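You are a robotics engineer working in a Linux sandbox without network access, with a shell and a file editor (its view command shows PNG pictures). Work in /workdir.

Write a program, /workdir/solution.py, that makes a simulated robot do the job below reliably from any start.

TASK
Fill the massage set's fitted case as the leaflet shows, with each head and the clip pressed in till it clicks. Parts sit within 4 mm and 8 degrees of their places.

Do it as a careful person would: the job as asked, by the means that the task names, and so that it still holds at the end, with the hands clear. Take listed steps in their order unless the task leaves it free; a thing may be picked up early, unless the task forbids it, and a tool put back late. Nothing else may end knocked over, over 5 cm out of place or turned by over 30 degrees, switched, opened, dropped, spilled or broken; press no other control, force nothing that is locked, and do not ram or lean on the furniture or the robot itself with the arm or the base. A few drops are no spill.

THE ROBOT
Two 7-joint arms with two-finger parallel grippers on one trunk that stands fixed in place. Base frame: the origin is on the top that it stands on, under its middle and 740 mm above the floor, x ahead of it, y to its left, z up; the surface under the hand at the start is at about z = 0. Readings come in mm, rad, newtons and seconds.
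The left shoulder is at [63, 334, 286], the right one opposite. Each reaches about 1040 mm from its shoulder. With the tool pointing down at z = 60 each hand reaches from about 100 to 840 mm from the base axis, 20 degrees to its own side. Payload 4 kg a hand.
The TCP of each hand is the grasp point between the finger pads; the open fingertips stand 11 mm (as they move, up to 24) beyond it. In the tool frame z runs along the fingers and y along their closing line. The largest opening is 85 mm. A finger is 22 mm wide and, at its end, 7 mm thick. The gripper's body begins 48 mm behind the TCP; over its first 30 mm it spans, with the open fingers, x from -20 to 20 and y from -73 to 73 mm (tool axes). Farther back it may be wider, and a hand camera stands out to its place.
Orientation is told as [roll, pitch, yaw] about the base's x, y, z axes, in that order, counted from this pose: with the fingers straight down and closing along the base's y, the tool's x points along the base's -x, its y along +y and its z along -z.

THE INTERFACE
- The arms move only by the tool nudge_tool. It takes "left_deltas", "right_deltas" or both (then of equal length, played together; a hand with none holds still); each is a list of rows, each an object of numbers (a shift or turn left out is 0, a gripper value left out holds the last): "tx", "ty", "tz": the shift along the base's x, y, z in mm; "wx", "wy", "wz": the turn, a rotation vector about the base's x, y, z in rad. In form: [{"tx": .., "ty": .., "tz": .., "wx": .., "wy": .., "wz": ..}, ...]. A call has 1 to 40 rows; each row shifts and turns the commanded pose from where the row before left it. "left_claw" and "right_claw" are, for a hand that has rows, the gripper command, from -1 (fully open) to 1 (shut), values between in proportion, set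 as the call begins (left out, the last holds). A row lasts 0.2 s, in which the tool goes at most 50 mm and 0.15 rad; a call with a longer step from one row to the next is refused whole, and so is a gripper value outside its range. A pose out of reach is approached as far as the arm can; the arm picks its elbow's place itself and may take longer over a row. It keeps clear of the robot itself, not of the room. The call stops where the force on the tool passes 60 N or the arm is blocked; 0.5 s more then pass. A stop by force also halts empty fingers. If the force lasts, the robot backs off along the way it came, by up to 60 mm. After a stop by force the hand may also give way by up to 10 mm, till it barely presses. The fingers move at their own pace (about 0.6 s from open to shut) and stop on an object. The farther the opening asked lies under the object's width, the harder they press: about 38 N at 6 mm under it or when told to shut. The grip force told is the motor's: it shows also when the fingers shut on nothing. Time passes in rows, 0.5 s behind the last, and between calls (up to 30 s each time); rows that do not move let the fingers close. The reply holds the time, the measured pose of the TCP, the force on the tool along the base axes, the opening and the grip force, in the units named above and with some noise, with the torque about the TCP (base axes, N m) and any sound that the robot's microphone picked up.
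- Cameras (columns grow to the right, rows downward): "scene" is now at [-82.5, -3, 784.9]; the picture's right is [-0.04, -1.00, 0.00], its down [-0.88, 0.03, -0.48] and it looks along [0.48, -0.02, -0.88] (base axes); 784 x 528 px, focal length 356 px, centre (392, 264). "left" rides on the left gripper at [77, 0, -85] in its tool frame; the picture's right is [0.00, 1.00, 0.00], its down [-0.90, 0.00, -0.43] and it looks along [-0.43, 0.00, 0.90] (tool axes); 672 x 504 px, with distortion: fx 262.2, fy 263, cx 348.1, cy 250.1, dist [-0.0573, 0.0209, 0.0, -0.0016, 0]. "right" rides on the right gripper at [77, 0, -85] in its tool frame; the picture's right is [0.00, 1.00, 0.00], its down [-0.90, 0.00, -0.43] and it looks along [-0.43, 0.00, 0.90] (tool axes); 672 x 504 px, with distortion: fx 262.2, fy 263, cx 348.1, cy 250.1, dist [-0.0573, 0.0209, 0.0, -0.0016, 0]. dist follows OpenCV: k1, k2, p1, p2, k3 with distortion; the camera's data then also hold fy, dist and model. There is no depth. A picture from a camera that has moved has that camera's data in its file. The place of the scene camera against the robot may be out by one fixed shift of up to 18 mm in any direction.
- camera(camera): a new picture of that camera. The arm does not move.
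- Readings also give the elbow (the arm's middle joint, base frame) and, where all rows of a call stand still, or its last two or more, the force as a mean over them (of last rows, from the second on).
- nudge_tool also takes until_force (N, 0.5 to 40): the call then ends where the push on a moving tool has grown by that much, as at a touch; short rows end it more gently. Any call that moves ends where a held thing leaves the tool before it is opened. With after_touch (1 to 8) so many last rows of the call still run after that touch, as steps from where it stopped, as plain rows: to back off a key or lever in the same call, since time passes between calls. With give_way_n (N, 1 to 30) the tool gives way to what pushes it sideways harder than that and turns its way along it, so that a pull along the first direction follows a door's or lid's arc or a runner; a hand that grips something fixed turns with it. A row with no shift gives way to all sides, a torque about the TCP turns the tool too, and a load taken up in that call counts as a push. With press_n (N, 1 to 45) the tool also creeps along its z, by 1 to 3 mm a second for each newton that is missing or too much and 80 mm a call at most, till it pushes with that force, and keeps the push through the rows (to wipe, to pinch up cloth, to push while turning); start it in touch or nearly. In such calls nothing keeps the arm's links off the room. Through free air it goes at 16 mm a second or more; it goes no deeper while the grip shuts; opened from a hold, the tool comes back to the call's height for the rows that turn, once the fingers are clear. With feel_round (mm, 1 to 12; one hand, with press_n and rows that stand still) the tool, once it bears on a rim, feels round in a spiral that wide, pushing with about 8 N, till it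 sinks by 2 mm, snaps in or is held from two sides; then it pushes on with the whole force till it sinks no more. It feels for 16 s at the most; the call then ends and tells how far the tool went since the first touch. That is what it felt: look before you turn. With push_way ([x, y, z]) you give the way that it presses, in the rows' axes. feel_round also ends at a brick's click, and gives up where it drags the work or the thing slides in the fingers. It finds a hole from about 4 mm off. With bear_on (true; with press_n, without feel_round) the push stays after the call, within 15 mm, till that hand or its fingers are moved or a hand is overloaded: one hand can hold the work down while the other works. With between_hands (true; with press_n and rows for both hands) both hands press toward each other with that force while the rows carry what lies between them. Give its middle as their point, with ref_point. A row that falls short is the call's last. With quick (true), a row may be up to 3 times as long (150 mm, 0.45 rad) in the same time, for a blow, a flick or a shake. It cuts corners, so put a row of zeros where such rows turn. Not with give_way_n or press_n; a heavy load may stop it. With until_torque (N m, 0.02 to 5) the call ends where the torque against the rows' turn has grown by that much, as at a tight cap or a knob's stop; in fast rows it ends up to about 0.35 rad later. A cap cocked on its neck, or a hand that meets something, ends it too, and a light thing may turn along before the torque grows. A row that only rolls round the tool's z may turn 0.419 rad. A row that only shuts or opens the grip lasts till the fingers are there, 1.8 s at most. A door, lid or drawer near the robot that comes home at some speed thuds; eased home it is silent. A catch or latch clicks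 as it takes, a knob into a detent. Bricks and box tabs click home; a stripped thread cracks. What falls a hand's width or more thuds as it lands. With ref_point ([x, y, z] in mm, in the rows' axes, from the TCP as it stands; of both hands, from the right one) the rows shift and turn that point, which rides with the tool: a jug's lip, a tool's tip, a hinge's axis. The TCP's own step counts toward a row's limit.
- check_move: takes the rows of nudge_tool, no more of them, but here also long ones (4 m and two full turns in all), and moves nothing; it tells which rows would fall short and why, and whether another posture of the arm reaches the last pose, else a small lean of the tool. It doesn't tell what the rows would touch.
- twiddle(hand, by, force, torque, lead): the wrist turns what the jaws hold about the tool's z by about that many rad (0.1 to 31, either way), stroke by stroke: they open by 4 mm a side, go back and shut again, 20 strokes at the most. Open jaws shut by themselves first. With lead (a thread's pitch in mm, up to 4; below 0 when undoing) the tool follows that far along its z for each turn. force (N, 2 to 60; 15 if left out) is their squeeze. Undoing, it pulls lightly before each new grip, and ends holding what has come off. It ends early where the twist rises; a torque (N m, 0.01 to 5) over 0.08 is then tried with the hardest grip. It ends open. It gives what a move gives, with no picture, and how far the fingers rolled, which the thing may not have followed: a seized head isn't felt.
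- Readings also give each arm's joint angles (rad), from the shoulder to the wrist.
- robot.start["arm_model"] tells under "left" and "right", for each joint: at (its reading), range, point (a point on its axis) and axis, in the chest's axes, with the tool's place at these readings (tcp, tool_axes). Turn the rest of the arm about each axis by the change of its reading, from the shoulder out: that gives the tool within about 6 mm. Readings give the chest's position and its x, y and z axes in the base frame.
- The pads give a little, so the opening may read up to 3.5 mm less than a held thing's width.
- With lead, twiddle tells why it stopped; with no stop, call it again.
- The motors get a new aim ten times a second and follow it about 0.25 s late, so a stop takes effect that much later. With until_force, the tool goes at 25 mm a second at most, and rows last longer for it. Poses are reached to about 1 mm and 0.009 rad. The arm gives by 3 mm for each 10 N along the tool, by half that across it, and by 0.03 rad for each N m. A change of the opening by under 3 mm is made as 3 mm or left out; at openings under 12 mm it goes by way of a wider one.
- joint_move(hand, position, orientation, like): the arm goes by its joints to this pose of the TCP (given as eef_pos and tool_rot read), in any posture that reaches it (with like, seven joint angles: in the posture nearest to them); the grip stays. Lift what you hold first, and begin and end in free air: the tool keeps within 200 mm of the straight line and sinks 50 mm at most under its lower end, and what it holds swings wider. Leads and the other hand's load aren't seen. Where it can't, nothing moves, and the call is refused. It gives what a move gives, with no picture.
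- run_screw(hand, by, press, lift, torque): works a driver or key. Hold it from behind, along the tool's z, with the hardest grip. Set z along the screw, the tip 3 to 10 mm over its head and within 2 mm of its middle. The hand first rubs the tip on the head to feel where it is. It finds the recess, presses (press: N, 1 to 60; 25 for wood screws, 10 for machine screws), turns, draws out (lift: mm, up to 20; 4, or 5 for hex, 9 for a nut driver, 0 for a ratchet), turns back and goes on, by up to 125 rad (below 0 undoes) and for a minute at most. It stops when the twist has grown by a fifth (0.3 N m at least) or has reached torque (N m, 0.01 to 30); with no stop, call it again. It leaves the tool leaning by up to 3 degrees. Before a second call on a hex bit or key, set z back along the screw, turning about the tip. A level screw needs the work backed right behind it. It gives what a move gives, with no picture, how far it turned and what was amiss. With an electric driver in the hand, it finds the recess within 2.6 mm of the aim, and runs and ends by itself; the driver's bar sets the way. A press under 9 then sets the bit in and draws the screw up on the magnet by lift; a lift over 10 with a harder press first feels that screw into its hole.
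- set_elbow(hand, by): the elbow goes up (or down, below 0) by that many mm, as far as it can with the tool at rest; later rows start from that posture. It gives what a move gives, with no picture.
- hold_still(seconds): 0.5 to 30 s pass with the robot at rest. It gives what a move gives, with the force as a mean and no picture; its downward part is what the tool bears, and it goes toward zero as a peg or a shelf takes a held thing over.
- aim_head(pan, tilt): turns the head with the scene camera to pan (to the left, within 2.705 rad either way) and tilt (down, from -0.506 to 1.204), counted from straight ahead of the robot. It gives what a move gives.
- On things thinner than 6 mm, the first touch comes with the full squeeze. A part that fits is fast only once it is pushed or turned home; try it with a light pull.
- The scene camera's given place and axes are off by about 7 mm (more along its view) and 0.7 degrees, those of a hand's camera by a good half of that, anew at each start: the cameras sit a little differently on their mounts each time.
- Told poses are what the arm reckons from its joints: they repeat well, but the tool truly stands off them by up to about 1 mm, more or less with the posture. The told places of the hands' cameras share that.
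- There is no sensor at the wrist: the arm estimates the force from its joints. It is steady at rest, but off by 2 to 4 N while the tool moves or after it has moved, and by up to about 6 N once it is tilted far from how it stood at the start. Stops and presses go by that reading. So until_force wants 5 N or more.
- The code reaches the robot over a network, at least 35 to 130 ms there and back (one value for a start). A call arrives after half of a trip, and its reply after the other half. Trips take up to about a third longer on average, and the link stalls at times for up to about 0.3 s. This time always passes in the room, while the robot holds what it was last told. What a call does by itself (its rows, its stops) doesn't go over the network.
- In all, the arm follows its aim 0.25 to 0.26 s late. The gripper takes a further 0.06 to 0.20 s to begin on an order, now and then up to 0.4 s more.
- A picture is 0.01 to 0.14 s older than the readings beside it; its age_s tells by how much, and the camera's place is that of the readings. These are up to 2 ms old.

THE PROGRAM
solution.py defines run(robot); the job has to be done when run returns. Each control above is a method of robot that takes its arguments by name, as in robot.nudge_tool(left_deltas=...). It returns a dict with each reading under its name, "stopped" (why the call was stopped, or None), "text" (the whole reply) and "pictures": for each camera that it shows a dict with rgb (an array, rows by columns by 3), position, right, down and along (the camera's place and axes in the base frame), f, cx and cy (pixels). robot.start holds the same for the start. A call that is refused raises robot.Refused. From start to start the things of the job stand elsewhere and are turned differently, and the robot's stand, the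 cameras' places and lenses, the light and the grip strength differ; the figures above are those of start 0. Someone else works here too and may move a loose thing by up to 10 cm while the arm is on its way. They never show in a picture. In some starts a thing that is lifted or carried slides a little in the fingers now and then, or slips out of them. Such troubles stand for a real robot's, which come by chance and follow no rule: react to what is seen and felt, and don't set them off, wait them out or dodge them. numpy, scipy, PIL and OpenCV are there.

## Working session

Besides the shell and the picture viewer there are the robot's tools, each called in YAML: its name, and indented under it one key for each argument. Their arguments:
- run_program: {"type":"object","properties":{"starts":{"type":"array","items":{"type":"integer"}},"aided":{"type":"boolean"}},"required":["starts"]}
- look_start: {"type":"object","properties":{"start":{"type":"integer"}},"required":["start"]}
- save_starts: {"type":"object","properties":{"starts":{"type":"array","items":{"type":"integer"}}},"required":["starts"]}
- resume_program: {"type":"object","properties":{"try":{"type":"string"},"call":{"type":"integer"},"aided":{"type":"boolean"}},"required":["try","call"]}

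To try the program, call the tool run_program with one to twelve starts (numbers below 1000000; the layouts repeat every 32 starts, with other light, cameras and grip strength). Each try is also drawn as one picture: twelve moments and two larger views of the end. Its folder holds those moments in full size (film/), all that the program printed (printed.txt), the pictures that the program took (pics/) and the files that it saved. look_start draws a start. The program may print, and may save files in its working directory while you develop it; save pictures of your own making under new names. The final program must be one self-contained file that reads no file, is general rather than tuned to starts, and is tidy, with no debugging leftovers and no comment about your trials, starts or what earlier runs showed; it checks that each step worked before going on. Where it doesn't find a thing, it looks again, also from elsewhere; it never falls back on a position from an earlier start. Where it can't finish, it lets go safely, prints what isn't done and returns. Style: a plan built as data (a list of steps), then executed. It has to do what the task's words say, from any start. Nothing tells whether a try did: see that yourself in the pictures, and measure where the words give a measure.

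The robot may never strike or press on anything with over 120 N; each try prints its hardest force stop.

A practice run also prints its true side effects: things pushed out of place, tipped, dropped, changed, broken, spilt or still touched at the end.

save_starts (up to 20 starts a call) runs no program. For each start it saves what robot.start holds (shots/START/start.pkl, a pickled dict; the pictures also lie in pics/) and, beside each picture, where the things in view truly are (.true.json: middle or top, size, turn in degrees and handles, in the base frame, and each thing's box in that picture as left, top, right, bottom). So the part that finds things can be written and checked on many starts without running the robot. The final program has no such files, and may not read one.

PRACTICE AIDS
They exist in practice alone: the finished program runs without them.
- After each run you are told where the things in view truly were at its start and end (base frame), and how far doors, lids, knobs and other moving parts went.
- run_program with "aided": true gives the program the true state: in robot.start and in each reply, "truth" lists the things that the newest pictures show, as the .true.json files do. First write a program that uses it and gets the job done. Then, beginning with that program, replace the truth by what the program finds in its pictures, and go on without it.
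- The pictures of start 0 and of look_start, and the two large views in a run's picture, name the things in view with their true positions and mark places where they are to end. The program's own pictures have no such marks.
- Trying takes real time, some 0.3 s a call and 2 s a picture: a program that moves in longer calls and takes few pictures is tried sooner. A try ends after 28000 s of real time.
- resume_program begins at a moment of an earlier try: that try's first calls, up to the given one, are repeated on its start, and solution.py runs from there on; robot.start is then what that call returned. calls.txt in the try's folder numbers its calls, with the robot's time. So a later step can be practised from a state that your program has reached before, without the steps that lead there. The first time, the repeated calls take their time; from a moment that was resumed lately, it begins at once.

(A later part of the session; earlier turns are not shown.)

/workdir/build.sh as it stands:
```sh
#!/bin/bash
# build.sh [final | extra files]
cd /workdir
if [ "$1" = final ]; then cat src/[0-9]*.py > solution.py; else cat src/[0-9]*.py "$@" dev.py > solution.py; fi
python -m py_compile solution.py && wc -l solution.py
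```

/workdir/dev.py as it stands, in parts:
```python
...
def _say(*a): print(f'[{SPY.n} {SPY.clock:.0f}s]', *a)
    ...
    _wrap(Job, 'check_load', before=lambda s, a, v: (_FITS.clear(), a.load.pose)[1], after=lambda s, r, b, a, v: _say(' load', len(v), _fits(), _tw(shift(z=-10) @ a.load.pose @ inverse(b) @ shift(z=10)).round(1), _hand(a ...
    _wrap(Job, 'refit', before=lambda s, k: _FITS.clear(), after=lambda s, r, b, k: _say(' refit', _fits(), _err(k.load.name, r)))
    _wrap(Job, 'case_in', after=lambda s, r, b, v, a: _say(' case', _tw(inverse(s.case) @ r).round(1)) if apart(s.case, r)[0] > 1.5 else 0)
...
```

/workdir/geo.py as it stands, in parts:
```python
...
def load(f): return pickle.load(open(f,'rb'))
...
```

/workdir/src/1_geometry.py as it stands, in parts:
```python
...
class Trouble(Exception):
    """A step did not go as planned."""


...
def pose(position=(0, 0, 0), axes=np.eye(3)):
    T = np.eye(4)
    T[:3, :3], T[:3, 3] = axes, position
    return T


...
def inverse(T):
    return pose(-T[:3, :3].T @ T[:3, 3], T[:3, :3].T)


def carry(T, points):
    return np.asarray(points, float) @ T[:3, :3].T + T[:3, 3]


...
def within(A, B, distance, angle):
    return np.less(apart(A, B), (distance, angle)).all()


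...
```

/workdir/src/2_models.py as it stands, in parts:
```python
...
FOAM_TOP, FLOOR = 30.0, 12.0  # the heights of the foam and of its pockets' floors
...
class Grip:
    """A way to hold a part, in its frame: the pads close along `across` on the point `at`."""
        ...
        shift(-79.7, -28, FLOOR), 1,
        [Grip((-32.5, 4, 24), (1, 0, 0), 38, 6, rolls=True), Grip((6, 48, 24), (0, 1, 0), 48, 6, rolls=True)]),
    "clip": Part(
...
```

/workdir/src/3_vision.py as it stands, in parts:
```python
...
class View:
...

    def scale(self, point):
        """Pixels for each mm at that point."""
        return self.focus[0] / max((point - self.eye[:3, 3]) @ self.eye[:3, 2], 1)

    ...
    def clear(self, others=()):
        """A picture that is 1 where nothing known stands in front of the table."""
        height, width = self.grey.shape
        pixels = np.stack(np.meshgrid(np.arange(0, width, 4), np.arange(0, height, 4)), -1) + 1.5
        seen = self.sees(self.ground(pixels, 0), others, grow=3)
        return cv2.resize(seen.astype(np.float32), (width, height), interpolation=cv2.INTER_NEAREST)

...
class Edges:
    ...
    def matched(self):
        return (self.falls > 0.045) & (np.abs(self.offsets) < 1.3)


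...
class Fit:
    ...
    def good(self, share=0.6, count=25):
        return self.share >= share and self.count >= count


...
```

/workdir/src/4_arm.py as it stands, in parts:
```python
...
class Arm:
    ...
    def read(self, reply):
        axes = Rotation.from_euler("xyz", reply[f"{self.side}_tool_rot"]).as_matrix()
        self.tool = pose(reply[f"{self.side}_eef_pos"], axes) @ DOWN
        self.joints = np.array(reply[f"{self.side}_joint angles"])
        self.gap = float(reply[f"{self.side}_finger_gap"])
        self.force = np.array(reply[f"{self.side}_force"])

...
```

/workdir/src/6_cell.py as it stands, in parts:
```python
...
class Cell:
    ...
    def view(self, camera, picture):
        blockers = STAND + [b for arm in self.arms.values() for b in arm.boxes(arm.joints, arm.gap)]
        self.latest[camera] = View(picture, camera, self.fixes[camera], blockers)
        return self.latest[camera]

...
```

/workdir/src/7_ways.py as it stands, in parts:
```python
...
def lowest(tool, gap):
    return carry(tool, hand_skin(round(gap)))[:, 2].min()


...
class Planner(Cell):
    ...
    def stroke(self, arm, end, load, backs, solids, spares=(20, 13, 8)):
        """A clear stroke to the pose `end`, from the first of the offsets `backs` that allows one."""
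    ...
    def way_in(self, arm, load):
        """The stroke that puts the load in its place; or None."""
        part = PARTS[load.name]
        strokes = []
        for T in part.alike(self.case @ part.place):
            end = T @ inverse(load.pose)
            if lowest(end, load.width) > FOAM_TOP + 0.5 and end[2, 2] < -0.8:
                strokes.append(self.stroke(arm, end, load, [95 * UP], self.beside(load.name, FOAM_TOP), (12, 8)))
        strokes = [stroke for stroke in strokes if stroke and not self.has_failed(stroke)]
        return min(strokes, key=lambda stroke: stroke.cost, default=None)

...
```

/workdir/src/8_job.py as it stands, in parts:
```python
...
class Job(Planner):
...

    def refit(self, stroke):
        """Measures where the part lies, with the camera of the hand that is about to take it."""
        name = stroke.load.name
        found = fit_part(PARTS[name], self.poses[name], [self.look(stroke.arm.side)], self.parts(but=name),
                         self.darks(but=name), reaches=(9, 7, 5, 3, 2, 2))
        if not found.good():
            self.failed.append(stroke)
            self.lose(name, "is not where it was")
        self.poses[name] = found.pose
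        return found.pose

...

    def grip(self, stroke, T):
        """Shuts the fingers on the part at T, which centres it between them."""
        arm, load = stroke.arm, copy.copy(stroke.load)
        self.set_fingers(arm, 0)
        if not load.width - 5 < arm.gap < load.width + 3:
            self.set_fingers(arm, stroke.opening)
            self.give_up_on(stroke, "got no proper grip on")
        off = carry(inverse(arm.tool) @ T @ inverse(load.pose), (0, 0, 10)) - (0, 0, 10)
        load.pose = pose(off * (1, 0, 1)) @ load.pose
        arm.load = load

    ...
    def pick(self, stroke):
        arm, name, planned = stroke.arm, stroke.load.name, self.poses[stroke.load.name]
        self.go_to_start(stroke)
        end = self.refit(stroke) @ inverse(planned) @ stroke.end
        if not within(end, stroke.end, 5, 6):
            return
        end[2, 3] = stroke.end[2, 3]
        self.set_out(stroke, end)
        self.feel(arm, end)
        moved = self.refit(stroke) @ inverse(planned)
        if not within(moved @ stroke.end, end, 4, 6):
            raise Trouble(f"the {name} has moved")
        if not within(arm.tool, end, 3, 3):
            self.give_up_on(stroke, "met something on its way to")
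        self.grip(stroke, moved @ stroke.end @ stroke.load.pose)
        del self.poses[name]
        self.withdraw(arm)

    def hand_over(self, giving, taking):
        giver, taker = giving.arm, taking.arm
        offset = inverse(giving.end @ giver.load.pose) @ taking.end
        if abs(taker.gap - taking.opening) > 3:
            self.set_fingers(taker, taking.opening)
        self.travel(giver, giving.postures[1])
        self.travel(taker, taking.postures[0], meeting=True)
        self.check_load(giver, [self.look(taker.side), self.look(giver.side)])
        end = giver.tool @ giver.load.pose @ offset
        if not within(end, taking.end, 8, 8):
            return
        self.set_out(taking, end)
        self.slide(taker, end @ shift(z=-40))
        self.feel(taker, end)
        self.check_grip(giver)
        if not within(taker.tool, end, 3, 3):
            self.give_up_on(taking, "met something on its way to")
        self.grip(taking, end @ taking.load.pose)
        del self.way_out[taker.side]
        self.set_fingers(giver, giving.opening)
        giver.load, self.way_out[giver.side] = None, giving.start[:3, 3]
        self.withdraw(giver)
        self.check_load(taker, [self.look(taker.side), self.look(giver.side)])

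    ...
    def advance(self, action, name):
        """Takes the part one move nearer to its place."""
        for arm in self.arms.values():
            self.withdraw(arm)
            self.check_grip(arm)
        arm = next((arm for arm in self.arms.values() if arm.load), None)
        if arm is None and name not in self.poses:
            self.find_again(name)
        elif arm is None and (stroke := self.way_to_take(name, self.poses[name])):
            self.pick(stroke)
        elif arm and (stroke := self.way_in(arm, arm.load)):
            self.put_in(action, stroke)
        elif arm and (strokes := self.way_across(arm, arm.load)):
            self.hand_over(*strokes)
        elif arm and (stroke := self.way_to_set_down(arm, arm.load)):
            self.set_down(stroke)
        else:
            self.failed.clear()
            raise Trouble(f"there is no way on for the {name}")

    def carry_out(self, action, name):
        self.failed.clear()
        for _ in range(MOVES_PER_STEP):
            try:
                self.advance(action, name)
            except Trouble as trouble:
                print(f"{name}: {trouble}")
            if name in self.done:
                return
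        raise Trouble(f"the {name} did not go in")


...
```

View /workdir/tmp/a.png

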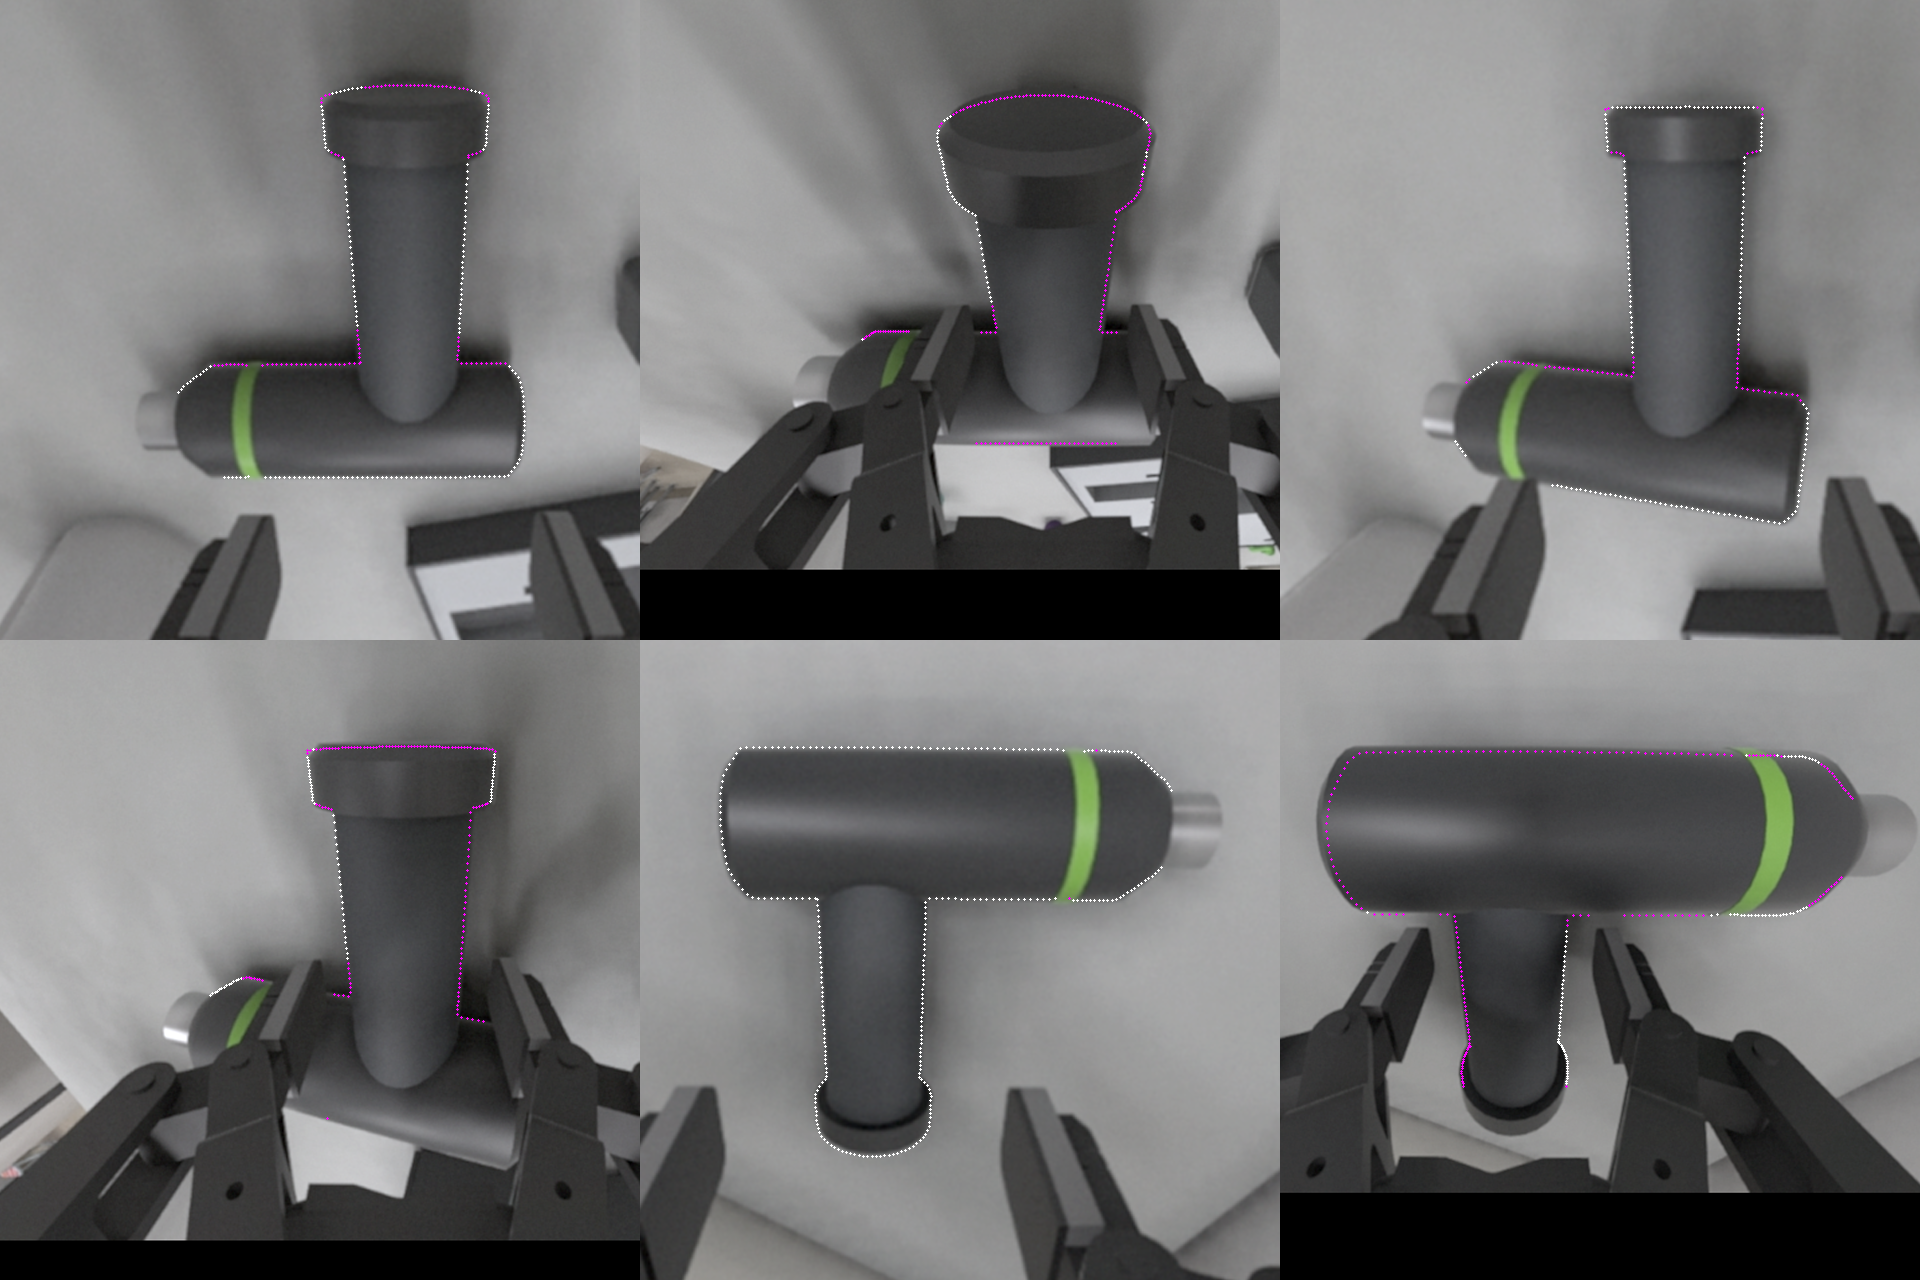

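```bash
cd /workdir && cat > ed.py <<'E'
import os; os.chdir('/workdir')
import glob
def sub(f,a,b):
    f=glob.glob(f'src/{f}_*.py')[0] if isinstance(f,int) else f
    s=open(f).read(); assert s.count(a)==1,(f,s.count(a),a); open(f,'w').write(s.replace(a,b))
E
python - <<'E'
from ed import sub
sub(2,'[Grip((-32.5, 4, 24), (1, 0, 0), 38, 6, rolls=True), Grip((6, 48, 24), (0, 1, 0), 48, 6, rolls=True)]','[Grip((-32.5, 4, 24), (1, 0, 0), 38, 5, rolls=True), Grip((6, 48, 24), (0, 1, 0), 48, 5, rolls=True)]')
sub(7,'lowest(end, load.width) > FOAM_TOP + 0.5','lowest(end, load.width) > FOAM_TOP - 2.5')
sub(3,'''        return (self.falls > 0.045) & (np.abs(self.offsets) < 1.3)''','''        return (self.falls > 0.045) & (np.abs(self.offsets) < np.maximum(1.3, 0.6 * self.view.scale(self.points)))''')
sub(3,'''        """Pixels for each mm at that point."""
        return self.focus[0] / max((point - self.eye[:3, 3]) @ self.eye[:3, 2], 1)''','''        """Pixels for each mm at those points."""
        return self.focus[0] / np.maximum((points - self.eye[:3, 3]) @ self.eye[:3, 2], 1)''')
sub(3,'def scale(self, point):','def scale(self, points):')
sub(8,'def refit(self, stroke):','def refit(self, stroke, share):')
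sub(8,'''        if not found.good():
            self.failed''','''        if not found.good(share, 15):
            self.failed''')
sub(8,'''        end = self.refit(stroke) @ inverse(planned) @ stroke.end
''','''        end = self.refit(stroke, 0.55) @ inverse(planned) @ stroke.end
''')
sub(8,'''        moved = self.refit(stroke) @ inverse(planned)
        if not within(moved @ stroke.end, end, 4, 6):''','''        if not within(self.refit(stroke, 0.35) @ inverse(planned) @ stroke.end, end, 4.5, 6):''')
sub(8,'self.grip(stroke, moved @ stroke.end @ stroke.load.pose)','self.grip(stroke, end)')
sub(8,'self.grip(taking, end @ taking.load.pose)','self.grip(taking, end)')
sub(8,'''    def grip(self, stroke, T):
        """Shuts the fingers on the part at T, which centres it between them."""''','''    def grip(self, stroke, end):
        """Shuts the fingers, with the tool about at `end`; that centres the part between them."""''')
sub(8,'''        off = carry(inverse(arm.tool) @ T @ inverse(load.pose), (0, 0, 10)) - (0, 0, 10)
        load.pose = pose(off * (1, 0, 1)) @ load.pose
''','''        load.pose = pose(carry(inverse(arm.tool), end[:3, 3]) * (1, 0, 1)) @ load.pose
''')
sub(8,'''        else:
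            self.failed.clear()
            raise Trouble(f"there is no way on for the {name}")
''','''        elif self.failed:
            self.failed.clear()
        else:
            raise DeadEnd(f"there is no way on for the {name}")
''')
sub(8,'''        raise Trouble(f"the {name} did not go in")''','''        raise DeadEnd(f"the {name} did not go in")''')
sub(1,'''    """A step did not go as planned."""
''','''    """A move did not go as planned; the step goes on from the new state."""


class DeadEnd(Exception):
    """A step can't be finished."""
''')
sub('dev.py',"before=lambda s, k: _FITS.clear(), after=lambda s, r, b, k: _say(' refit'","before=lambda s, k, h: _FITS.clear(), after=lambda s, r, b, k, h: _say(' refit'")
E
./build.sh; cat t_plan.py
```

```text
1806 solution.py
from fake import *
def world(s,cls=None):
    R=Fake(start(s)); c=(cls or Planner)(R); V=[c.view(k,p) for k,p in R.start['pictures'].items()]; c.case=c.find_case_anew([v for v in V if v.camera=='scene'])[0]; c.take_bearings(V,0); T=truth(s)
    t=T['fitted case']; c.case=shift(*t['centre'][:2])@turn('z',t['yaw']); t=T['leaflet']; c.leaflets[0]=LEAFLET_BOX.moved(shift(*t['centre'][:2])@turn('z',t['yaw']+90)@shift(-96))
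    ly=c.walls[1].frame[1,3]-c.walls[1].half[1]; bx=c.walls[0].frame[0,3]-c.walls[0].half[0]
    c.clutter=[box((bx-400,bx-345),(ly-1245,ly-1100),(0,90)),box((bx-505,bx-445),(ly-1400,ly-1095),(0,32))]
    for n,p in PARTS.items():
        t=tname(T,n)
        if t: c.poses[n]=p.resting(t['centre'],t['yaw']+OFF[n],p.rests[0])
    return R,c
def lean(T): return round(angle_between(T[:3,2],-UP))
if __name__=='__main__':
  for s in map(int,sys.argv[1:]):
    R,c=world(s); out=[]; t0=time.time()
    for _,n in PLAN:
        if n not in c.poses: out.append(n+' -'); c.poses[n]=c.case@PARTS[n].place; continue
        o=n+' '
        for k in range(2):
            st=c.way_to_take(n,c.poses[n])
            if not st: o+='NOTAKE'+str(c.poses[n][:2,3].round()); break
            o+=f'{st.arm.side[0]}{lean(st.end)}({st.cost:.0f})'; arm,load=st.arm,st.load
            w=c.way_in(arm,load)
            if w: break
            m=c.way_across(arm,load)
            if m: o+='x'; break
            r=c.way_to_set_down(arm,load)
            if not r: o+='NORELAY'; break
            c.poses[n]=r.end@load.pose; o+='>'+str(c.poses[n][:2,3].round())
        c.poses[n]=c.case@PARTS[n].place; out.append(o)
    print(s,round(time.time()-t0),'s',' | '.join(out),flush=True)
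```

run_program:
  starts: [1,2]
  aided: true

```text
start 1: the program ran to its end; ended at 684 s after 364 calls; force stops 0; side effects: mg dome is still touched; picture: runs/013_start1/film.png
truly, at the start (base frame, mm): fitted case middle [370.0, 70.0, 15.0], turned -90.0 degrees; display massage gun middle [566.0, 426.0, 24.0], turned 125.0 degrees; battery pack middle [347.0, 408.0, 18.0], turned 177.0 degrees; charger middle [195.0, -405.0, 32.0], turned -170.0 degrees; oil bottle middle [587.0, -310.0, 38.0], turned -146.0 degrees; ball head middle [427.0, -271.0, 16.0], turned -74.0 degrees; flat head middle [286.0, -222.0, 15.0], turned -42.0 degrees; bullet head middle [463.0, -180.0, 12.0], turned -36.0 degrees; fork head middle [323.0, -397.0, 10.0], turned -124.0 degrees; cushion head middle [500.0, -352.0, 18.0], turned -54.0 degrees; wedge head middle [98.0, -146.0, 11.0], turned 48.0 degrees; dome head middle [156.0, -4.0, 14.0], turned -116.0 degrees; holding clip middle [115.0, 160.0, 10.0], turned -109.0 degrees; leaflet middle [649.0, 18.0, 133.0], turned -90.0 degrees; bulb cage middle [365.0, -475.0, 38.0], turned -90.0 degrees; bulb cage middle [365.0, -565.0, 38.0], turned -90.0 degrees
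truly, at the end (base frame, mm): fitted case middle [370.0, 70.0, 15.0], turned -90.0 degrees; display massage gun middle [342.0, 150.0, 36.0], turned -90.0 degrees; battery pack middle [347.0, 408.0, 18.0], turned 177.0 degrees; charger middle [195.0, -405.0, 32.0], turned -170.0 degrees; oil bottle middle [587.0, -310.0, 38.0], turned -146.0 degrees; fork head middle [452.0, 71.0, 45.0], turned 90.0 degrees; cushion head middle [452.0, 19.0, 43.0], turned -179.0 degrees; wedge head middle [452.0, -32.0, 45.0], turned 91.0 degrees; dome head middle [156.0, -4.0, 113.0], turned -110.0 degrees; holding clip middle [325.0, 182.0, 39.0], turned 90.0 degrees; leaflet middle [649.0, 18.0, 133.0], turned -90.0 degrees
move was refused: it found no way there; nothing moved
[354 677s] handover [370.  19. 160.] [-43.   0.   7.  63.  63.  73.]
   REFUSED 355 joint_move it found no way there; nothing moved
dome: joint_move was refused: it found no way there; nothing moved
[355 677s] handover [370.  19. 160.] [-43.   0.   7.  63.  63.  73.]
   REFUSED 356 joint_move it found no way there; nothing moved
dome: joint_move was refused: it found no way there; nothing moved
[356 677s] handover [370.  19. 160.] [-43.   0.   7.  63.  63.  73.]
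   REFUSED 357 joint_move it found no way there; nothing moved
dome: joint_move was refused: it found no way there; nothing moved
[357 677s] handover [370.  19. 160.] [-43.   0.   7.  63.  63.  73.]
   REFUSED 358 joint_move it found no way there; nothing moved
dome: joint_move was refused: it found no way there; nothing moved
[358 677s] handover [370.  19. 160.] [-43.   0.   7.  63.  63.  73.]
   REFUSED 359 joint_move it found no way there; nothing moved
dome: joint_move was refused: it found no way there; nothing moved
[359 677s] handover [370.  19. 160.] [-43.   0.   7.  63.  63.  73.]
   REFUSED 360 joint_move it found no way there; nothing moved
dome: joint_move was refused: it found no way there; nothing moved
[360 677s] handover [370.  19. 160.] [-43.   0.   7.  63.  63.  73.]
   REFUSED 361 joint_move it found no way there; nothing moved
dome: joint_move was refused: it found no way there; nothing moved
[361 677s] handover [370.  19. 160.] [-43.   0.   7.  63.  63.  73.]
   REFUSED 362 joint_move it found no way there; nothing moved
dome: joint_move was refused: it found no way there; nothing moved
[362 677s] handover [370.  19. 160.] [-43.   0.   7.  63.  63.  73.]
   REFUSED 363 joint_move it found no way there; nothing moved
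dome: joint_move was refused: it found no way there; nothing moved
[363 677s] handover [370.  19. 160.] [-43.   0.   7.  63.  63.  73.]
   REFUSED 364 joint_move it found no way there; nothing moved
dome: joint_move was refused: it found no way there; nothing moved
Traceback (most recent call last):
  File "solution.py", line 1764, in run
    try: _run(SPY)
         ~~~~^^^^^
  File "solution.py", line 1735, in run
    job.carry_out(action, name)
    ~~~~~~~~~~~~~^^^^^^^^^^^^^^
  File "solution.py", line 1776, in g
    r = f(self, *a, **k)
  File "solution.py", line 1728, in carry_out
    raise DeadEnd(f"the {name} did not go in")
<run_path>.DeadEnd: the dome did not go in

calls 364 clock 676.6 real 319 cpu 78

start 2: the program ran to its end; ended at 661 s after 342 calls; force stops 0; side effects: mg wedge is still touched; picture: runs/013_start2/film.png
truly, at the start (base frame, mm): fitted case middle [346.0, 140.0, 15.0], turned -90.0 degrees; display massage gun middle [236.0, 477.0, 24.0], turned 166.0 degrees; battery pack middle [394.0, 445.0, 18.0], turned 85.0 degrees; charger middle [348.0, -231.0, 32.0], turned 161.0 degrees; oil bottle middle [170.0, -349.0, 38.0], turned -13.0 degrees; ball head middle [403.0, -348.0, 16.0], turned -118.0 degrees; flat head middle [123.0, -76.0, 15.0], turned -53.0 degrees; bullet head middle [548.0, -201.0, 12.0], turned -7.0 degrees; fork head middle [453.0, -199.0, 10.0], turned -147.0 degrees; cushion head middle [52.0, -125.0, 18.0], turned 98.0 degrees; wedge head middle [186.0, -203.0, 11.0], turned 122.0 degrees; dome head middle [156.0, 8.0, 14.0], turned -110.0 degrees; holding clip middle [32.0, 187.0, 10.0], turned 161.0 degrees; leaflet middle [581.0, 78.0, 133.0], turned -92.0 degrees; bulb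 cage middle [315.0, -425.0, 38.0], turned -90.0 degrees
truly, at the end (base frame, mm): fitted case middle [346.0, 140.0, 15.0], turned -90.0 degrees; display massage gun middle [318.0, 220.0, 36.0], turned -91.0 degrees; charger middle [348.0, -231.0, 32.0], turned 161.0 degrees; oil bottle middle [170.0, -349.0, 38.0], turned -13.0 degrees; flat head middle [428.0, 243.0, 38.0], turned 169.0 degrees; bullet head middle [428.0, 191.0, 46.0], turned -178.0 degrees; fork head middle [428.0, 140.0, 45.0], turned 90.0 degrees; cushion head middle [428.0, 91.0, 41.0], turned -178.0 degrees; wedge head middle [183.0, -204.0, 99.0], turned 122.0 degrees; dome head middle [156.0, 8.0, 14.0], turned -110.0 degrees; holding clip middle [301.0, 252.0, 39.0], turned 90.0 degrees; pink shade middle [215.0, -425.0, 9.0], turned -90.0 degrees; bulb cage middle [315.0, -425.0, 38.0], turned -90.0 degrees; green shade middle [215.0, -520.0, 9.0], turned -90.0 degrees; bulb cage middle [315.0, -515.0, 38.0], turned -90.0 degrees; bulb cage middle [415.0, -570.0, 38.0], turned -90.0 degrees
fused: it found no way there; nothing moved
[332 650s] handover [370.  27. 154.] [ 44.  -0.  15.  69. -69. -69.]
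   REFUSED 333 joint_move it found no way there; nothing moved
wedge: joint_move was refused: it found no way there; nothing moved
[333 650s] handover [370.  27. 154.] [ 44.  -0.  15.  69. -69. -69.]
   REFUSED 334 joint_move it found no way there; nothing moved
wedge: joint_move was refused: it found no way there; nothing moved
[334 650s] handover [370.  27. 154.] [ 44.  -0.  15.  69. -69. -69.]
   REFUSED 335 joint_move it found no way there; nothing moved
wedge: joint_move was refused: it found no way there; nothing moved
[335 650s] handover [370.  27. 154.] [ 44.  -0.  15.  69. -69. -69.]
   REFUSED 336 joint_move it found no way there; nothing moved
wedge: joint_move was refused: it found no way there; nothing moved
[336 650s] handover [370.  27. 154.] [ 44.  -0.  15.  69. -69. -69.]
   REFUSED 337 joint_move it found no way there; nothing moved
wedge: joint_move was refused: it found no way there; nothing moved
[337 650s] handover [370.  27. 154.] [ 44.  -0.  15.  69. -69. -69.]
   REFUSED 338 joint_move it found no way there; nothing moved
wedge: joint_move was refused: it found no way there; nothing moved
[338 650s] handover [370.  27. 154.] [ 44.  -0.  15.  69. -69. -69.]
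   REFUSED 339 joint_move it found no way there; nothing moved
wedge: joint_move was refused: it found no way there; nothing moved
[339 650s] handover [370.  27. 154.] [ 44.  -0.  15.  69. -69. -69.]
   REFUSED 340 joint_move it found no way there; nothing moved
wedge: joint_move was refused: it found no way there; nothing moved
[340 650s] handover [370.  27. 154.] [ 44.  -0.  15.  69. -69. -69.]
   REFUSED 341 joint_move it found no way there; nothing moved
wedge: joint_move was refused: it found no way there; nothing moved
[341 650s] handover [370.  27. 154.] [ 44.  -0.  15.  69. -69. -69.]
   REFUSED 342 joint_move it found no way there; nothing moved
wedge: joint_move was refused: it found no way there; nothing moved
Traceback (most recent call last):
  File "solution.py", line 1764, in run
    try: _run(SPY)
         ~~~~^^^^^
  File "solution.py", line 1735, in run
    job.carry_out(action, name)
    ~~~~~~~~~~~~~^^^^^^^^^^^^^^
  File "solution.py", line 1776, in g
    r = f(self, *a, **k)
  File "solution.py", line 1728, in carry_out
    raise DeadEnd(f"the {name} did not go in")
<run_path>.DeadEnd: the wedge did not go in

calls 342 clock 649.5 real 313 cpu 78
```

```bash
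cd /workdir && grep -v "^   REFUSED\|refused" runs/013_start1/printed.txt | cut -c1-200 | head -135
```

```text
[8 22s] park left
[13 34s] park left
[35 87s] stock {'gun': 1, 'clip': 1, 'ball': 1, 'flat': 1, 'bullet': 1, 'fork': 1, 'cushion': 0, 'wedge': 0, 'dome': 1, 'battery': 1, 'charger': 1, 'bottle': 1} clutter 24
[35 87s] ===== gun
[35 87s] stroke left gun at [581. 398.  43.] lean 0 w 38 cost 1.1
[38 122s]  refit (0.92 n269 0.6/0.0) [-0.4  0.2  0.2]
[41 127s]  refit (0.91 n254 1.7/0.1) [0.4 1.7 0.2]
[44 132s] stroke left gun at [346. 182.  55.] lean 0 w 38 cost 1.0
[46 142s]  load 1 (0.56 n106 0.0/0.0) (1.00 n188 1.0/0.9) [ 0.2 -0.6 -0.3  0.2  0.9 -0.1] err [-1.   0.2 -0. ] tilt 1/0 gap 38.1
[50 147s]  load 1 (0.69 n68 0.0/0.0) (1.00 n100 0.8/1.1) [ 0.5  0.1  0.  -0.8 -0.7 -0. ] err [0.  0.6 0.8] tilt 1/1 gap 38.1
[52 148s]  load 1 (0.95 n95 0.0/0.0) (1.00 n96 0.2/0.4) [-0. -0.  0.  0.  0. -0.] err [-0.4  0.5  1.1] tilt 0/1 gap 38.1
[54 151s]  feel {'force': 10} miss [ 0.1   0.45 13.27] gap 38.1 True bottom 12.7
[58 156s]  SEAT gun True (1.00 n39 1.7/1.9) click False err [-1.  -0.2  0. ] tilt 0
[58 156s] ===== clip
[58 156s] stroke right clip at [137. 190.  27.] lean 0 w 8 cost 3.8
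[62 166s]  refit (0.95 n213 0.4/0.4) [ 0.2 -0.8  0.1]
[65 170s]  refit (0.79 n163 1.8/0.3) [-1.5 -0.6  0.1]
[68 176s] handover [407. -19. 164.] [-54.  37.  17. -69.  69. -69.]
[74 190s]  load 2 (0.29 n91 0.0/0.0) (0.89 n271 1.5/3.4) [-1.5  0.4  1.9 -0.1  3.4  0. ] err [-0.6  1.4  0.6] tilt 48/49 gap 8.1
[83 200s]  load 2 (0.76 n293 0.0/0.0) (0.99 n378 0.7/0.7) [ 0.1  0.3  0.3 -0.3 -0.4 -0.4] err [-0.   1.   1.1] tilt 49/49 gap 20.0
[83 200s] stroke left clip at [325. 182.  84.] lean 1 w 20 cost 2.8
[85 205s]  load 1 (0.92 n157 0.0/0.0) (0.98 n165 0.7/1.1) [ 0.5 -0.3  0.2 -0.9 -0.7  0. ] err [-0.4  0.1  0.8] tilt 1/1 gap 20.0
[89 210s]  load 1 (0.95 n158 0.0/0.0) (0.99 n168 0.6/0.7) [ 0.  0.  0. -0. -0.  0.] err [0.2 0.4 0.8] tilt 0/1 gap 20.0
[91 213s]  feel {'force': 10} miss [ 0.01 -0.46 14.65] gap 20.0 True bottom 14.6
   TEXT 92 nudge_tool ['heard: snap']
[92 216s]  feel {'force': 36, 'step': 2} miss [-0.3 -0.7 34.5] gap 20.0 True bottom 9.2
[97 221s]  SEAT clip True (1.00 n166 1.3/3.0) click True err [-0.   0.2 -0. ] tilt 0
[97 221s] ===== ball
[97 221s] stroke right ball at [ 435. -297.   28.] lean 15 w 20 cost 2.1
[100 227s]  refit (0.94 n103 0.5/0.1) [0.3 0.2 0.6]
[103 232s]  refit (0.95 n123 1.4/0.1) [-0.4  1.4  0.6]
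[106 237s] handover [370. -29. 155.] [-44.  -0.  19. -71.  71. -68.]
[111 247s]  load 2 (0.38 n20 0.0/0.0) (1.00 n55 1.1/2.1) [-1.   0.1  0.7 -0.2  0.8 -1.9] err [-0.8  0.7  0.6] tilt 47/47 gap 20.0
[120 258s]  load 2 (0.68 n78 0.0/0.0) (1.00 n115 1.2/1.6) [ 0.3  0.  -0.8 -0.1 -1.6 -0.2] err [-0.9  1.1  1. ] tilt 47/47 gap 37.5
[120 258s] stroke left ball at [453. 224.  65.] lean 2 w 38 cost 0.4
[122 265s]  load 1 (0.19 n17 0.0/0.0) (1.00 n92 1.5/1.3) [-1.2  0.1 -0.9  1.2  0.4 -0.3] err [ 0.7  2.  -0.4] tilt 1/1 gap 37.5
[126 270s]  load 1 (1.00 n55 0.0/0.0) (1.00 n55 1.0/0.9) [ 0. -0.  0.  0.  0. -0.] err [0.6 1.5 0.8] tilt 0/0 gap 37.5
[128 273s]  feel {'force': 10} miss [ 0.27  0.3  14.99] gap 37.5 True bottom 15.1
   TEXT 129 nudge_tool ['heard: snap']
[129 277s]  feel {'force': 36, 'step': 2} miss [ 1.8 -0.3 25.3] gap 37.3 True bottom 0.4
[134 283s]  SEAT ball True (1.00 n15 1.4/0.7) click True err [-0.   1.1 -1. ] tilt 2
[134 283s] ===== flat
[134 283s] stroke left flat at [ 279. -236.   26.] lean 0 w 20 cost 4.9
[135 286s] park right
[138 295s]  refit (1.00 n102 2.2/1.1) [0.5 2.1 0.7]
[141 300s]  refit (0.87 n163 0.4/0.2) [0.3 2.5 0.7]
[144 305s] handover [370.  18. 158.] [-42.   0.   4.  60.  60.  75.]
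[149 320s]  load 2 (0.57 n73 0.0/0.0) (0.99 n129 1.0/0.7) [ 0.4 -0.1  0.9  0.2 -0.  -0.7] err [-0.6 -1.2  1.2] tilt 39/39 gap 19.7
[158 330s]  load 2 (0.86 n176 0.0/0.0) (0.96 n196 0.5/1.2) [-0.4 -0.3  0.1 -0.2  1.1 -0.1] err [-0.7 -1.3  0.9] tilt 39/39 gap 35.1
[158 330s] stroke right flat at [452. 172.  65.] lean 1 w 36 cost 2.9
[158 330s] park left
[161 338s]  load 1 (0.69 n70 0.0/0.0) (0.95 n96 0.6/1.4) [-0.8  0.9  0.   0.5  1.3 -0.2] err [ 0.5 -1.6  1.3] tilt 1/0 gap 35.1
[165 343s]  load 1 (0.73 n75 0.0/0.0) (0.76 n78 0.2/0.3) (0.73 n72 1.6/0.8) +9 [-1.7  0.1  3.  -1.1 -6.4 -0.4] err [ 0.6 -5.4 -1.4] tilt 7/2 gap 35.1
[167 345s]  load 1 (0.84 n78 0.0/0.0) (0.82 n77 1.3/1.4) [ 0. -0.  0.  0. -0. -0.] err [ 0.9 -5.1 -2.5] tilt 0/5 gap 35.1
[169 347s]  feel {'force': 10} miss [ 0.13 -0.45 26.9 ] gap 35.1 True bottom 25.9
   TEXT 170 nudge_tool ['the right tool went since the first touch: [-0.5, -5.5, -10.6]', 'stopped in row 2 (right hand): it sank and bears again, or is held from two sides; the commanded pose is now 
   TEXT 171 nudge_tool ['heard: snap']
[171 361s]  feel {'force': 36, 'step': 2} miss [ 0.7  5.9 23.3] gap 34.8 False bottom -1.6
[176 368s]  case [ 1.6  0.5  0.3 -0.  -0.   0.1]
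[176 368s]  SEAT flat True (0.96 n67 2.9/2.3) click True err [-0.  -0.9 -0. ] tilt 3
[176 368s] ===== bullet
[176 368s] stroke left bullet at [ 482. -195.   26.] lean 0 w 20 cost 2.8
[176 368s] park right
[179 376s]  refit (0.96 n93 2.4/0.2) [-1.1  0.9  0.2]
[182 381s]  refit (0.77 n118 1.3/0.3) [-2.2  1.3  0.3]
[185 386s] handover [370.  27. 152.] [-45.   0.  14.  69.  69.  69.]
[190 398s]  load 2 (0.74 n87 0.0/0.0) (0.99 n123 0.6/0.4) [-0.3  0.3  0.3 -0.1 -0.4 -0. ] err [ 0.2 -0.6  0.9] tilt 45/45 gap 19.7
[199 408s]  load 2 (0.87 n137 0.0/0.0) (0.89 n140 0.5/0.8) [-0.4 -0.1  0.2  0.4  0.6  0.1] err [-0.1 -0.9  0.3] tilt 45/45 gap 24.0
[199 408s] stroke right bullet at [452. 122.  66.] lean 1 w 24 cost 1.6
[199 408s] park left
[202 418s]  load 1 (0.41 n36 0.0/0.0) (0.99 n88 1.1/1.0) [-1.1  1.  -0.1  0.   0.9 -0.5] err [ 1.1 -1.6  1. ] tilt 1/0 gap 24.0
[206 422s]  load 1 (0.88 n79 0.0/0.0) (0.97 n87 0.5/0.3) [-0.1 -0.3  0.2  0.   0.3 -0. ] err [ 1.1 -1.9  1.1] tilt 0/2 gap 24.0
[208 425s]  feel {'force': 10} miss [ 0.39  0.08 17.46] gap 24.0 True bottom 17.2
   TEXT 209 nudge_tool ['heard: snap']
[209 430s]  feel {'force': 36, 'step': 2} miss [ 0.1  1.9 29.5] gap 24.0 True bottom 6.7
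[214 435s]  SEAT bullet True (1.00 n43 2.3/0.8) click True err [-0.  -0.9  0. ] tilt 3
[214 435s] ===== fork
[214 435s] stroke left fork at [ 337. -406.   28.] lean 15 w 20 cost 4.9
[214 435s] park right
[218 446s]  refit (0.99 n146 0.5/0.2) [-1.2  1.6 -0.1]
[221 451s]  refit (0.87 n194 0.5/0.1) [-1.8  1.5 -0.1]
[224 456s] handover [370.  26. 156.] [-44.   0.   9.  60.  60.  75.]
[230 471s]  load 2 (0.39 n66 0.0/0.0) (0.80 n135 0.6/3.3) [-0.4  0.7 -0.2  3.2 -0.7  0.7] err [-0.  -1.4  0.4] tilt 38/39 gap 19.7
[239 481s]  load 2 (0.83 n184 0.0/0.0) (0.87 n195 0.2/0.5) [-0.2  0.  -0.1  0.1  0.1  0.4] err [-0.6 -1.2  1. ] tilt 38/39 gap 18.1
[239 481s] stroke right fork at [452.  71.  66.] lean 0 w 18 cost 0.3
[239 481s] park left
[242 490s]  load 1 (0.33 n30 0.0/0.0) (0.91 n79 0.9/0.8) [-0.8  1.1  0.1  0.4  0.4 -0.5] err [ 1.1 -1.3  0.6] tilt 1/1 gap 18.1
[246 494s]  load 1 (0.66 n60 0.0/0.0) (0.71 n64 0.7/0.9) (0.72 n65 1.0/1.2) +9 [ 0.1 -0.1  0.1 -0.6  0.7 -0. ] err [ 0.7 -1.8  1.1] tilt 1/0 gap 18.1
[248 498s]  feel {'force': 10} miss [ 1.19 -0.17 14.75] gap 18.1 True bottom 14.8
   TEXT 249 nudge_tool ['heard: snap']
[249 501s]  feel {'force': 36, 'step': 2} miss [-0.1  0.1 38.2] gap 18.1 True bottom 13.0
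[253 506s]  SEAT fork True (1.00 n78 1.9/1.4) click True err [ 0.  -0.9  0. ] tilt 2
[253 506s] ===== cushion
[253 506s] stroke right cushion at [ 516. -375.   27.] lean 45 w 20 cost 5.2
[257 515s]  refit (1.00 n124 0.8/0.6) [ 0.6 -0.  -0.3]
[259 520s]  feel {} miss [-1.33 -0.12 -1.03] gap 40.0 False None
[260 520s]  refit (0.95 n140 6.1/1.2) [-3.4  4.5  0.3]
cushion: the cushion has moved
[262 523s] stroke right cushion at [ 509. -366.   31.] lean 15 w 20 cost 3.6
[264 526s]  refit (1.00 n108 5.7/1.3) [0.1 0.1 0.3]
[264 526s] stroke right cushion at [ 513. -370.   31.] lean 15 w 20 cost 3.6
[266 527s]  refit (0.99 n104 0.2/0.0) [0.3 0.2 0.3]
[269 532s]  refit (0.96 n145 1.2/0.1) [-0.7  0.9  0.3]
[272 538s] handover [430. -26. 156.] [-42.   0.  24.  80.  80.  62.]
[277 549s]  load 2 (0.31 n44 0.0/0.0) (1.00 n138 1.1/0.6) [-0.8 -0.1  0.9  0.3  0.5  0.2] err [ 0.4 -0.1  0.8] tilt 53/52 gap 19.7
[286 559s]  load 2 (0.71 n158 0.0/0.0) (0.93 n212 1.2/0.5) [-0.3  0.5 -0.8 -0.3 -0.4  0.2] err [0.7 0.9 0.5] tilt 53/52 gap 34.8
[286 559s] stroke left cushion at [452.  19.  64.] lean 0 w 35 cost 0.4
[286 559s] park right
[289 569s]  load 1 (0.82 n106 0.0/0.0) (0.99 n135 0.5/0.5) [ 0.6  0.2  0.1 -0.2 -0.3  0.3] err [ 0.8 -0.   0.9] tilt 0/0 gap 34.8
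[293 573s]  load 1 (0.99 n133 0.0/0.0) (0.99 n134 0.4/0.5) [-0.  0. -0. -0.  0. -0.] err [0.2 0.  0.9] tilt 0/1 gap 34.8
   TEXT 295 nudge_tool ['heard: snap']
[295 576s]  feel {'force': 10} miss [ 0.19 -0.69 15.26] gap 34.8 True bottom 15.3
[300 581s]  SEAT cushion True (1.00 n85 1.3/1.6) click True err [ 0.   0.1 -2. ] tilt 0
[300 581s] ===== wedge
[300 581s] stroke left wedge at [  81. -131.   26.] lean 0 w 20 cost 2.0
[303 589s]  refit (1.00 n131 0.9/0.1) [-0.1  0.8  0.2]
[306 594s]  refit (0.96 n195 0.7/0.1) [-0.7  1.   0.3]
[309 599s] handover [370.  27. 154.] [ 44.   0.  14.  69. -69. -69.]
[314 616s]  load 2 (0.80 n193 0.0/0.0) (1.00 n241 0.8/0.5) [-0.5  0.5  0.2  0.4 -0.2 -0.1] err [-0.6  0.2 -0.8] tilt 45/45 gap 19.7
[323 626s]  load 2 (0.58 n113 0.0/0.0) (0.99 n199 0.9/0.8) [-0.6 -0.4 -0.7  0.2  0.6  0.5] err [-1.3  0.1 -0.2] tilt 46/45 gap 21.9
[323 626s] stroke right wedge at [452. -31.  65.] lean 1 w 22 cost 0.4
[323 626s] park left
[326 636s]  load 1 (0.29 n28 0.0/0.0) (0.95 n94 1.4/0.3) [-0.7  1.1 -0.3 -0.2  0.2 -0.2] err [ 1.3 -2.1 -0. ] tilt 0/1 gap 21.9
[330 641s]  load 1 (0.95 n94 0.0/0.0) (0.99 n100 0.4/0.4) [-0. -0. -0. -0.  0.  0.] err [ 0.3 -2.9 -0.7] tilt 0/1 gap 21.9
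[332 643s]  feel {'force': 10} miss [-0.07 -1.12 26.96] gap 21.9 True bottom 26.8
   TEXT 333 nudge_tool ['the right tool went since the first touch: [-0.6, -1.0, -10.2]', 'stopped in row 2 (right hand): it sank and bears again, or is held from two sides; the commanded pose is now 
   TEXT 334 nudge_tool ['heard: snap']
[334 650s]  feel {'force': 36, 'step': 2} miss [ 0.4  0.6 34.8] gap 21.9 True bottom 11.0
[338 654s]  SEAT wedge True (0.99 n67 1.9/2.5) click True err [0.  0.1 0. ] tilt 1
[338 654s] ===== dome
[338 654s] stroke left dome at [148. -18.  26.] lean 0 w 20 cost 3.7
[341 662s]  refit (1.00 n93 2.5/0.0) [ 1.2  1.6 -0.2]
[344 667s]  refit (0.95 n155 0.4/0.1) [ 1.3  1.9 -0.2]
[347 672s] handover [370.  19. 160.] [-43.   0.   7.  63.  63.  73.]
[348 674s] park right
```

```bash
cd /workdir && grep -v "^   REFUSED\|refused" runs/013_start2/printed.txt | grep -v "load\|refit\|stroke\|handover" | cut -c1-250 | head -60; python - <<'E'
import pickle,numpy as np
for s in (1,2):
    L=pickle.load(open(f'runs/013_start{s}/log.pkl','rb'))
    i=[k for k,l in enumerate(L) if 'refused' in l[3]]
    print(i[:5]); n,name,kw,r=L[i[0]]; print(np.round(kw['position']),np.round(kw['like'],2),kw['hand'])
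    r=[l[3] for l in L[:i[0]] if 'left_eef_pos' in l[3]][-1]
    print({k:v for k,v in r.items() if 'joint angles' in k or 'eef' in k or 'elbow' in k})
print(L[0][3]['arm_model']['left']['range'])
E
```

```text
[8 23s] park left
[34 84s] stock {'gun': 1, 'clip': 1, 'ball': 1, 'flat': 1, 'bullet': 3, 'fork': 1, 'cushion': 1, 'wedge': 1, 'dome': 1, 'battery': 1, 'charger': 2, 'bottle': 1} clutter 24
[34 84s] ===== gun
[47 144s]  feel {'force': 6} miss [-0.43 -0.71  5.04] gap 48.1 True bottom 0.8
[66 172s]  feel {'force': 10} miss [ 0.32 -0.35 14.07] gap 48.1 True bottom 13.5
[70 176s]  SEAT gun True (1.00 n28 1.2/1.5) click False err [-0.2 -0.4 -0. ] tilt 0
[70 176s] ===== clip
[102 236s]  feel {'force': 10} miss [-0.16  0.04 14.82] gap 20.0 True bottom 14.8
   TEXT 103 nudge_tool ['heard: snap']
[103 238s]  feel {'force': 36, 'step': 2} miss [-0.1  0.5 35.3] gap 20.0 True bottom 10.1
[107 243s]  SEAT clip True (1.00 n161 1.4/2.3) click True err [ 0.8  0.  -0. ] tilt 0
[107 243s] ===== ball
[112 253s]  feel {} miss [ 0.04 -0.87 -1.4 ] gap 39.7 False None
[138 292s]  feel {'force': 10} miss [ 0.06  0.51 27.82] gap 37.7 True bottom 27.1
   TEXT 139 nudge_tool ['the left tool went since the first touch: [-3.0, 5.0, -0.5]']
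ball: the ball stays on the rim
[152 321s]  feel {'force': 10} miss [-0.02  0.59 15.54] gap 37.7 True bottom 15.7
   TEXT 153 nudge_tool ['heard: snap']
[153 326s]  feel {'force': 36, 'step': 2} miss [ 1.4 -1.1 25.4] gap 37.1 True bottom 1.0
[158 331s]  SEAT ball True (1.00 n52 1.3/0.9) click True err [-0.3  0.1 -0. ] tilt 3
[158 331s] ===== flat
[169 352s] park right
[183 375s] park left
[192 392s]  feel {'force': 10} miss [-0.01  0.35 19.47] gap 35.1 True bottom 19.5
   TEXT 193 nudge_tool ['heard: snap']
[193 397s]  feel {'force': 36, 'step': 2} miss [ 0.5  3.8 23.9] gap 35.1 False bottom 3.4
[198 404s]  SEAT flat True (0.98 n65 2.1/0.5) click True err [ 0.8 -1.9 -0. ] tilt 3
[198 404s] ===== bullet
[232 460s]  feel {'force': 10} miss [ 0.43 -0.11 29.08] gap 24.1 True bottom 28.7
   TEXT 233 nudge_tool ['the left tool went since the first touch: [-0.8, -2.1, -1.4]']
   TEXT 234 nudge_tool ['heard: snap']
[234 483s]  feel {'force': 36, 'step': 2} miss [ 0.7  0.6 20.2] gap 23.5 True bottom -1.6
[238 488s]  SEAT bullet True (1.00 n47 0.6/2.8) click True err [0.9 0.1 0. ] tilt 1
[238 488s] ===== fork
[269 536s]  feel {'force': 10} miss [ 0.2  -0.35 19.51] gap 18.0 True bottom 18.9
   TEXT 270 nudge_tool ['heard: snap']
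[270 540s]  feel {'force': 36, 'step': 2} miss [ 0.3  0.  34.9] gap 18.0 True bottom 13.8
[274 544s]  SEAT fork True (1.00 n83 0.4/2.3) click True err [-0.   0.1 -0. ] tilt 1
[274 544s] ===== cushion
[285 565s] park right
[299 593s] park left
[310 611s]  feel {'force': 10} miss [-0.12 -0.98 17.15] gap 34.8 True bottom 16.5
   TEXT 311 nudge_tool ['heard: snap']
[311 615s]  feel {'force': 36, 'step': 2} miss [ 0.1  2.5 36. ] gap 34.8 True bottom 12.5
[316 620s]  SEAT cushion True (1.00 n87 0.8/2.0) click True err [ 1.1 -1.9 -0. ] tilt 3
[316 620s] ===== wedge
[316 620s] park right
[321 642s]  feel {} miss [-1.36  1.5  -0.3 ] gap 42.0 False None
Traceback (most recent call last):
  File "solution.py", line 1764, in run
    try: _run(SPY)
         ~~~~^^^^^
  File "solution.py", line 1735, in run
    job.carry_out(action, name)
    ~~~~~~~~~~~~~^^^^^^^^^^^^^^
  File "solution.py", line 1776, in g
    r = f(self, *a, **k)
  File "solution.py", line 1728, in carry_out
    raise DeadEnd(f"the {name} did not go in")
<run_path>.DeadEnd: the wedge did not go in
[350, 351, 352, 353, 354]
[370.  19. 160.] [ 0.34  0.43  0.    2.2  -1.28  0.69 -0.81] left
{'left_eef_pos': [150.4, -15.8, 125.6], 'left_joint angles': [1.283, 0.38, -0.033, 2.066, 0.017, 0.695, 0.702], 'left_elbow': [108.9, 182.0, 675.9], 'right_eef_pos': [368.4, -117.3, 352.0], 'right_joint angles': [0.562, 0.147, -0.049, 1.553, 0.01, 1.435, 0.885], 'right_elbow': [114.9, -301.9, 702.0]}
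[328, 329, 330, 331, 332]
[370.  27. 154.] [ 0.26  0.48  0.    2.25 -1.39  0.77  2.54] left
{'left_eef_pos': [165.0, -215.0, 125.5], 'left_joint angles': [1.393, 0.745, 0.024, 1.358, -0.016, 1.042, -1.922], 'left_elbow': [116.0, 50.1, 595.1], 'right_eef_pos': [435.0, -328.7, 351.9], 'right_joint angles': [0.012, 0.152, 0.016, 1.548, -0.003, 1.443, 0.716], 'right_elbow': [124.0, -335.0, 702.0]}
[[-3.05433, 3.05433], [-2.19911, 2.19911], [-3.05433, 3.05433], [0.03491, 2.53073], [-3.05433, 3.05433], [-2.04204, 2.04204], [-3.05433, 3.05433]]
```

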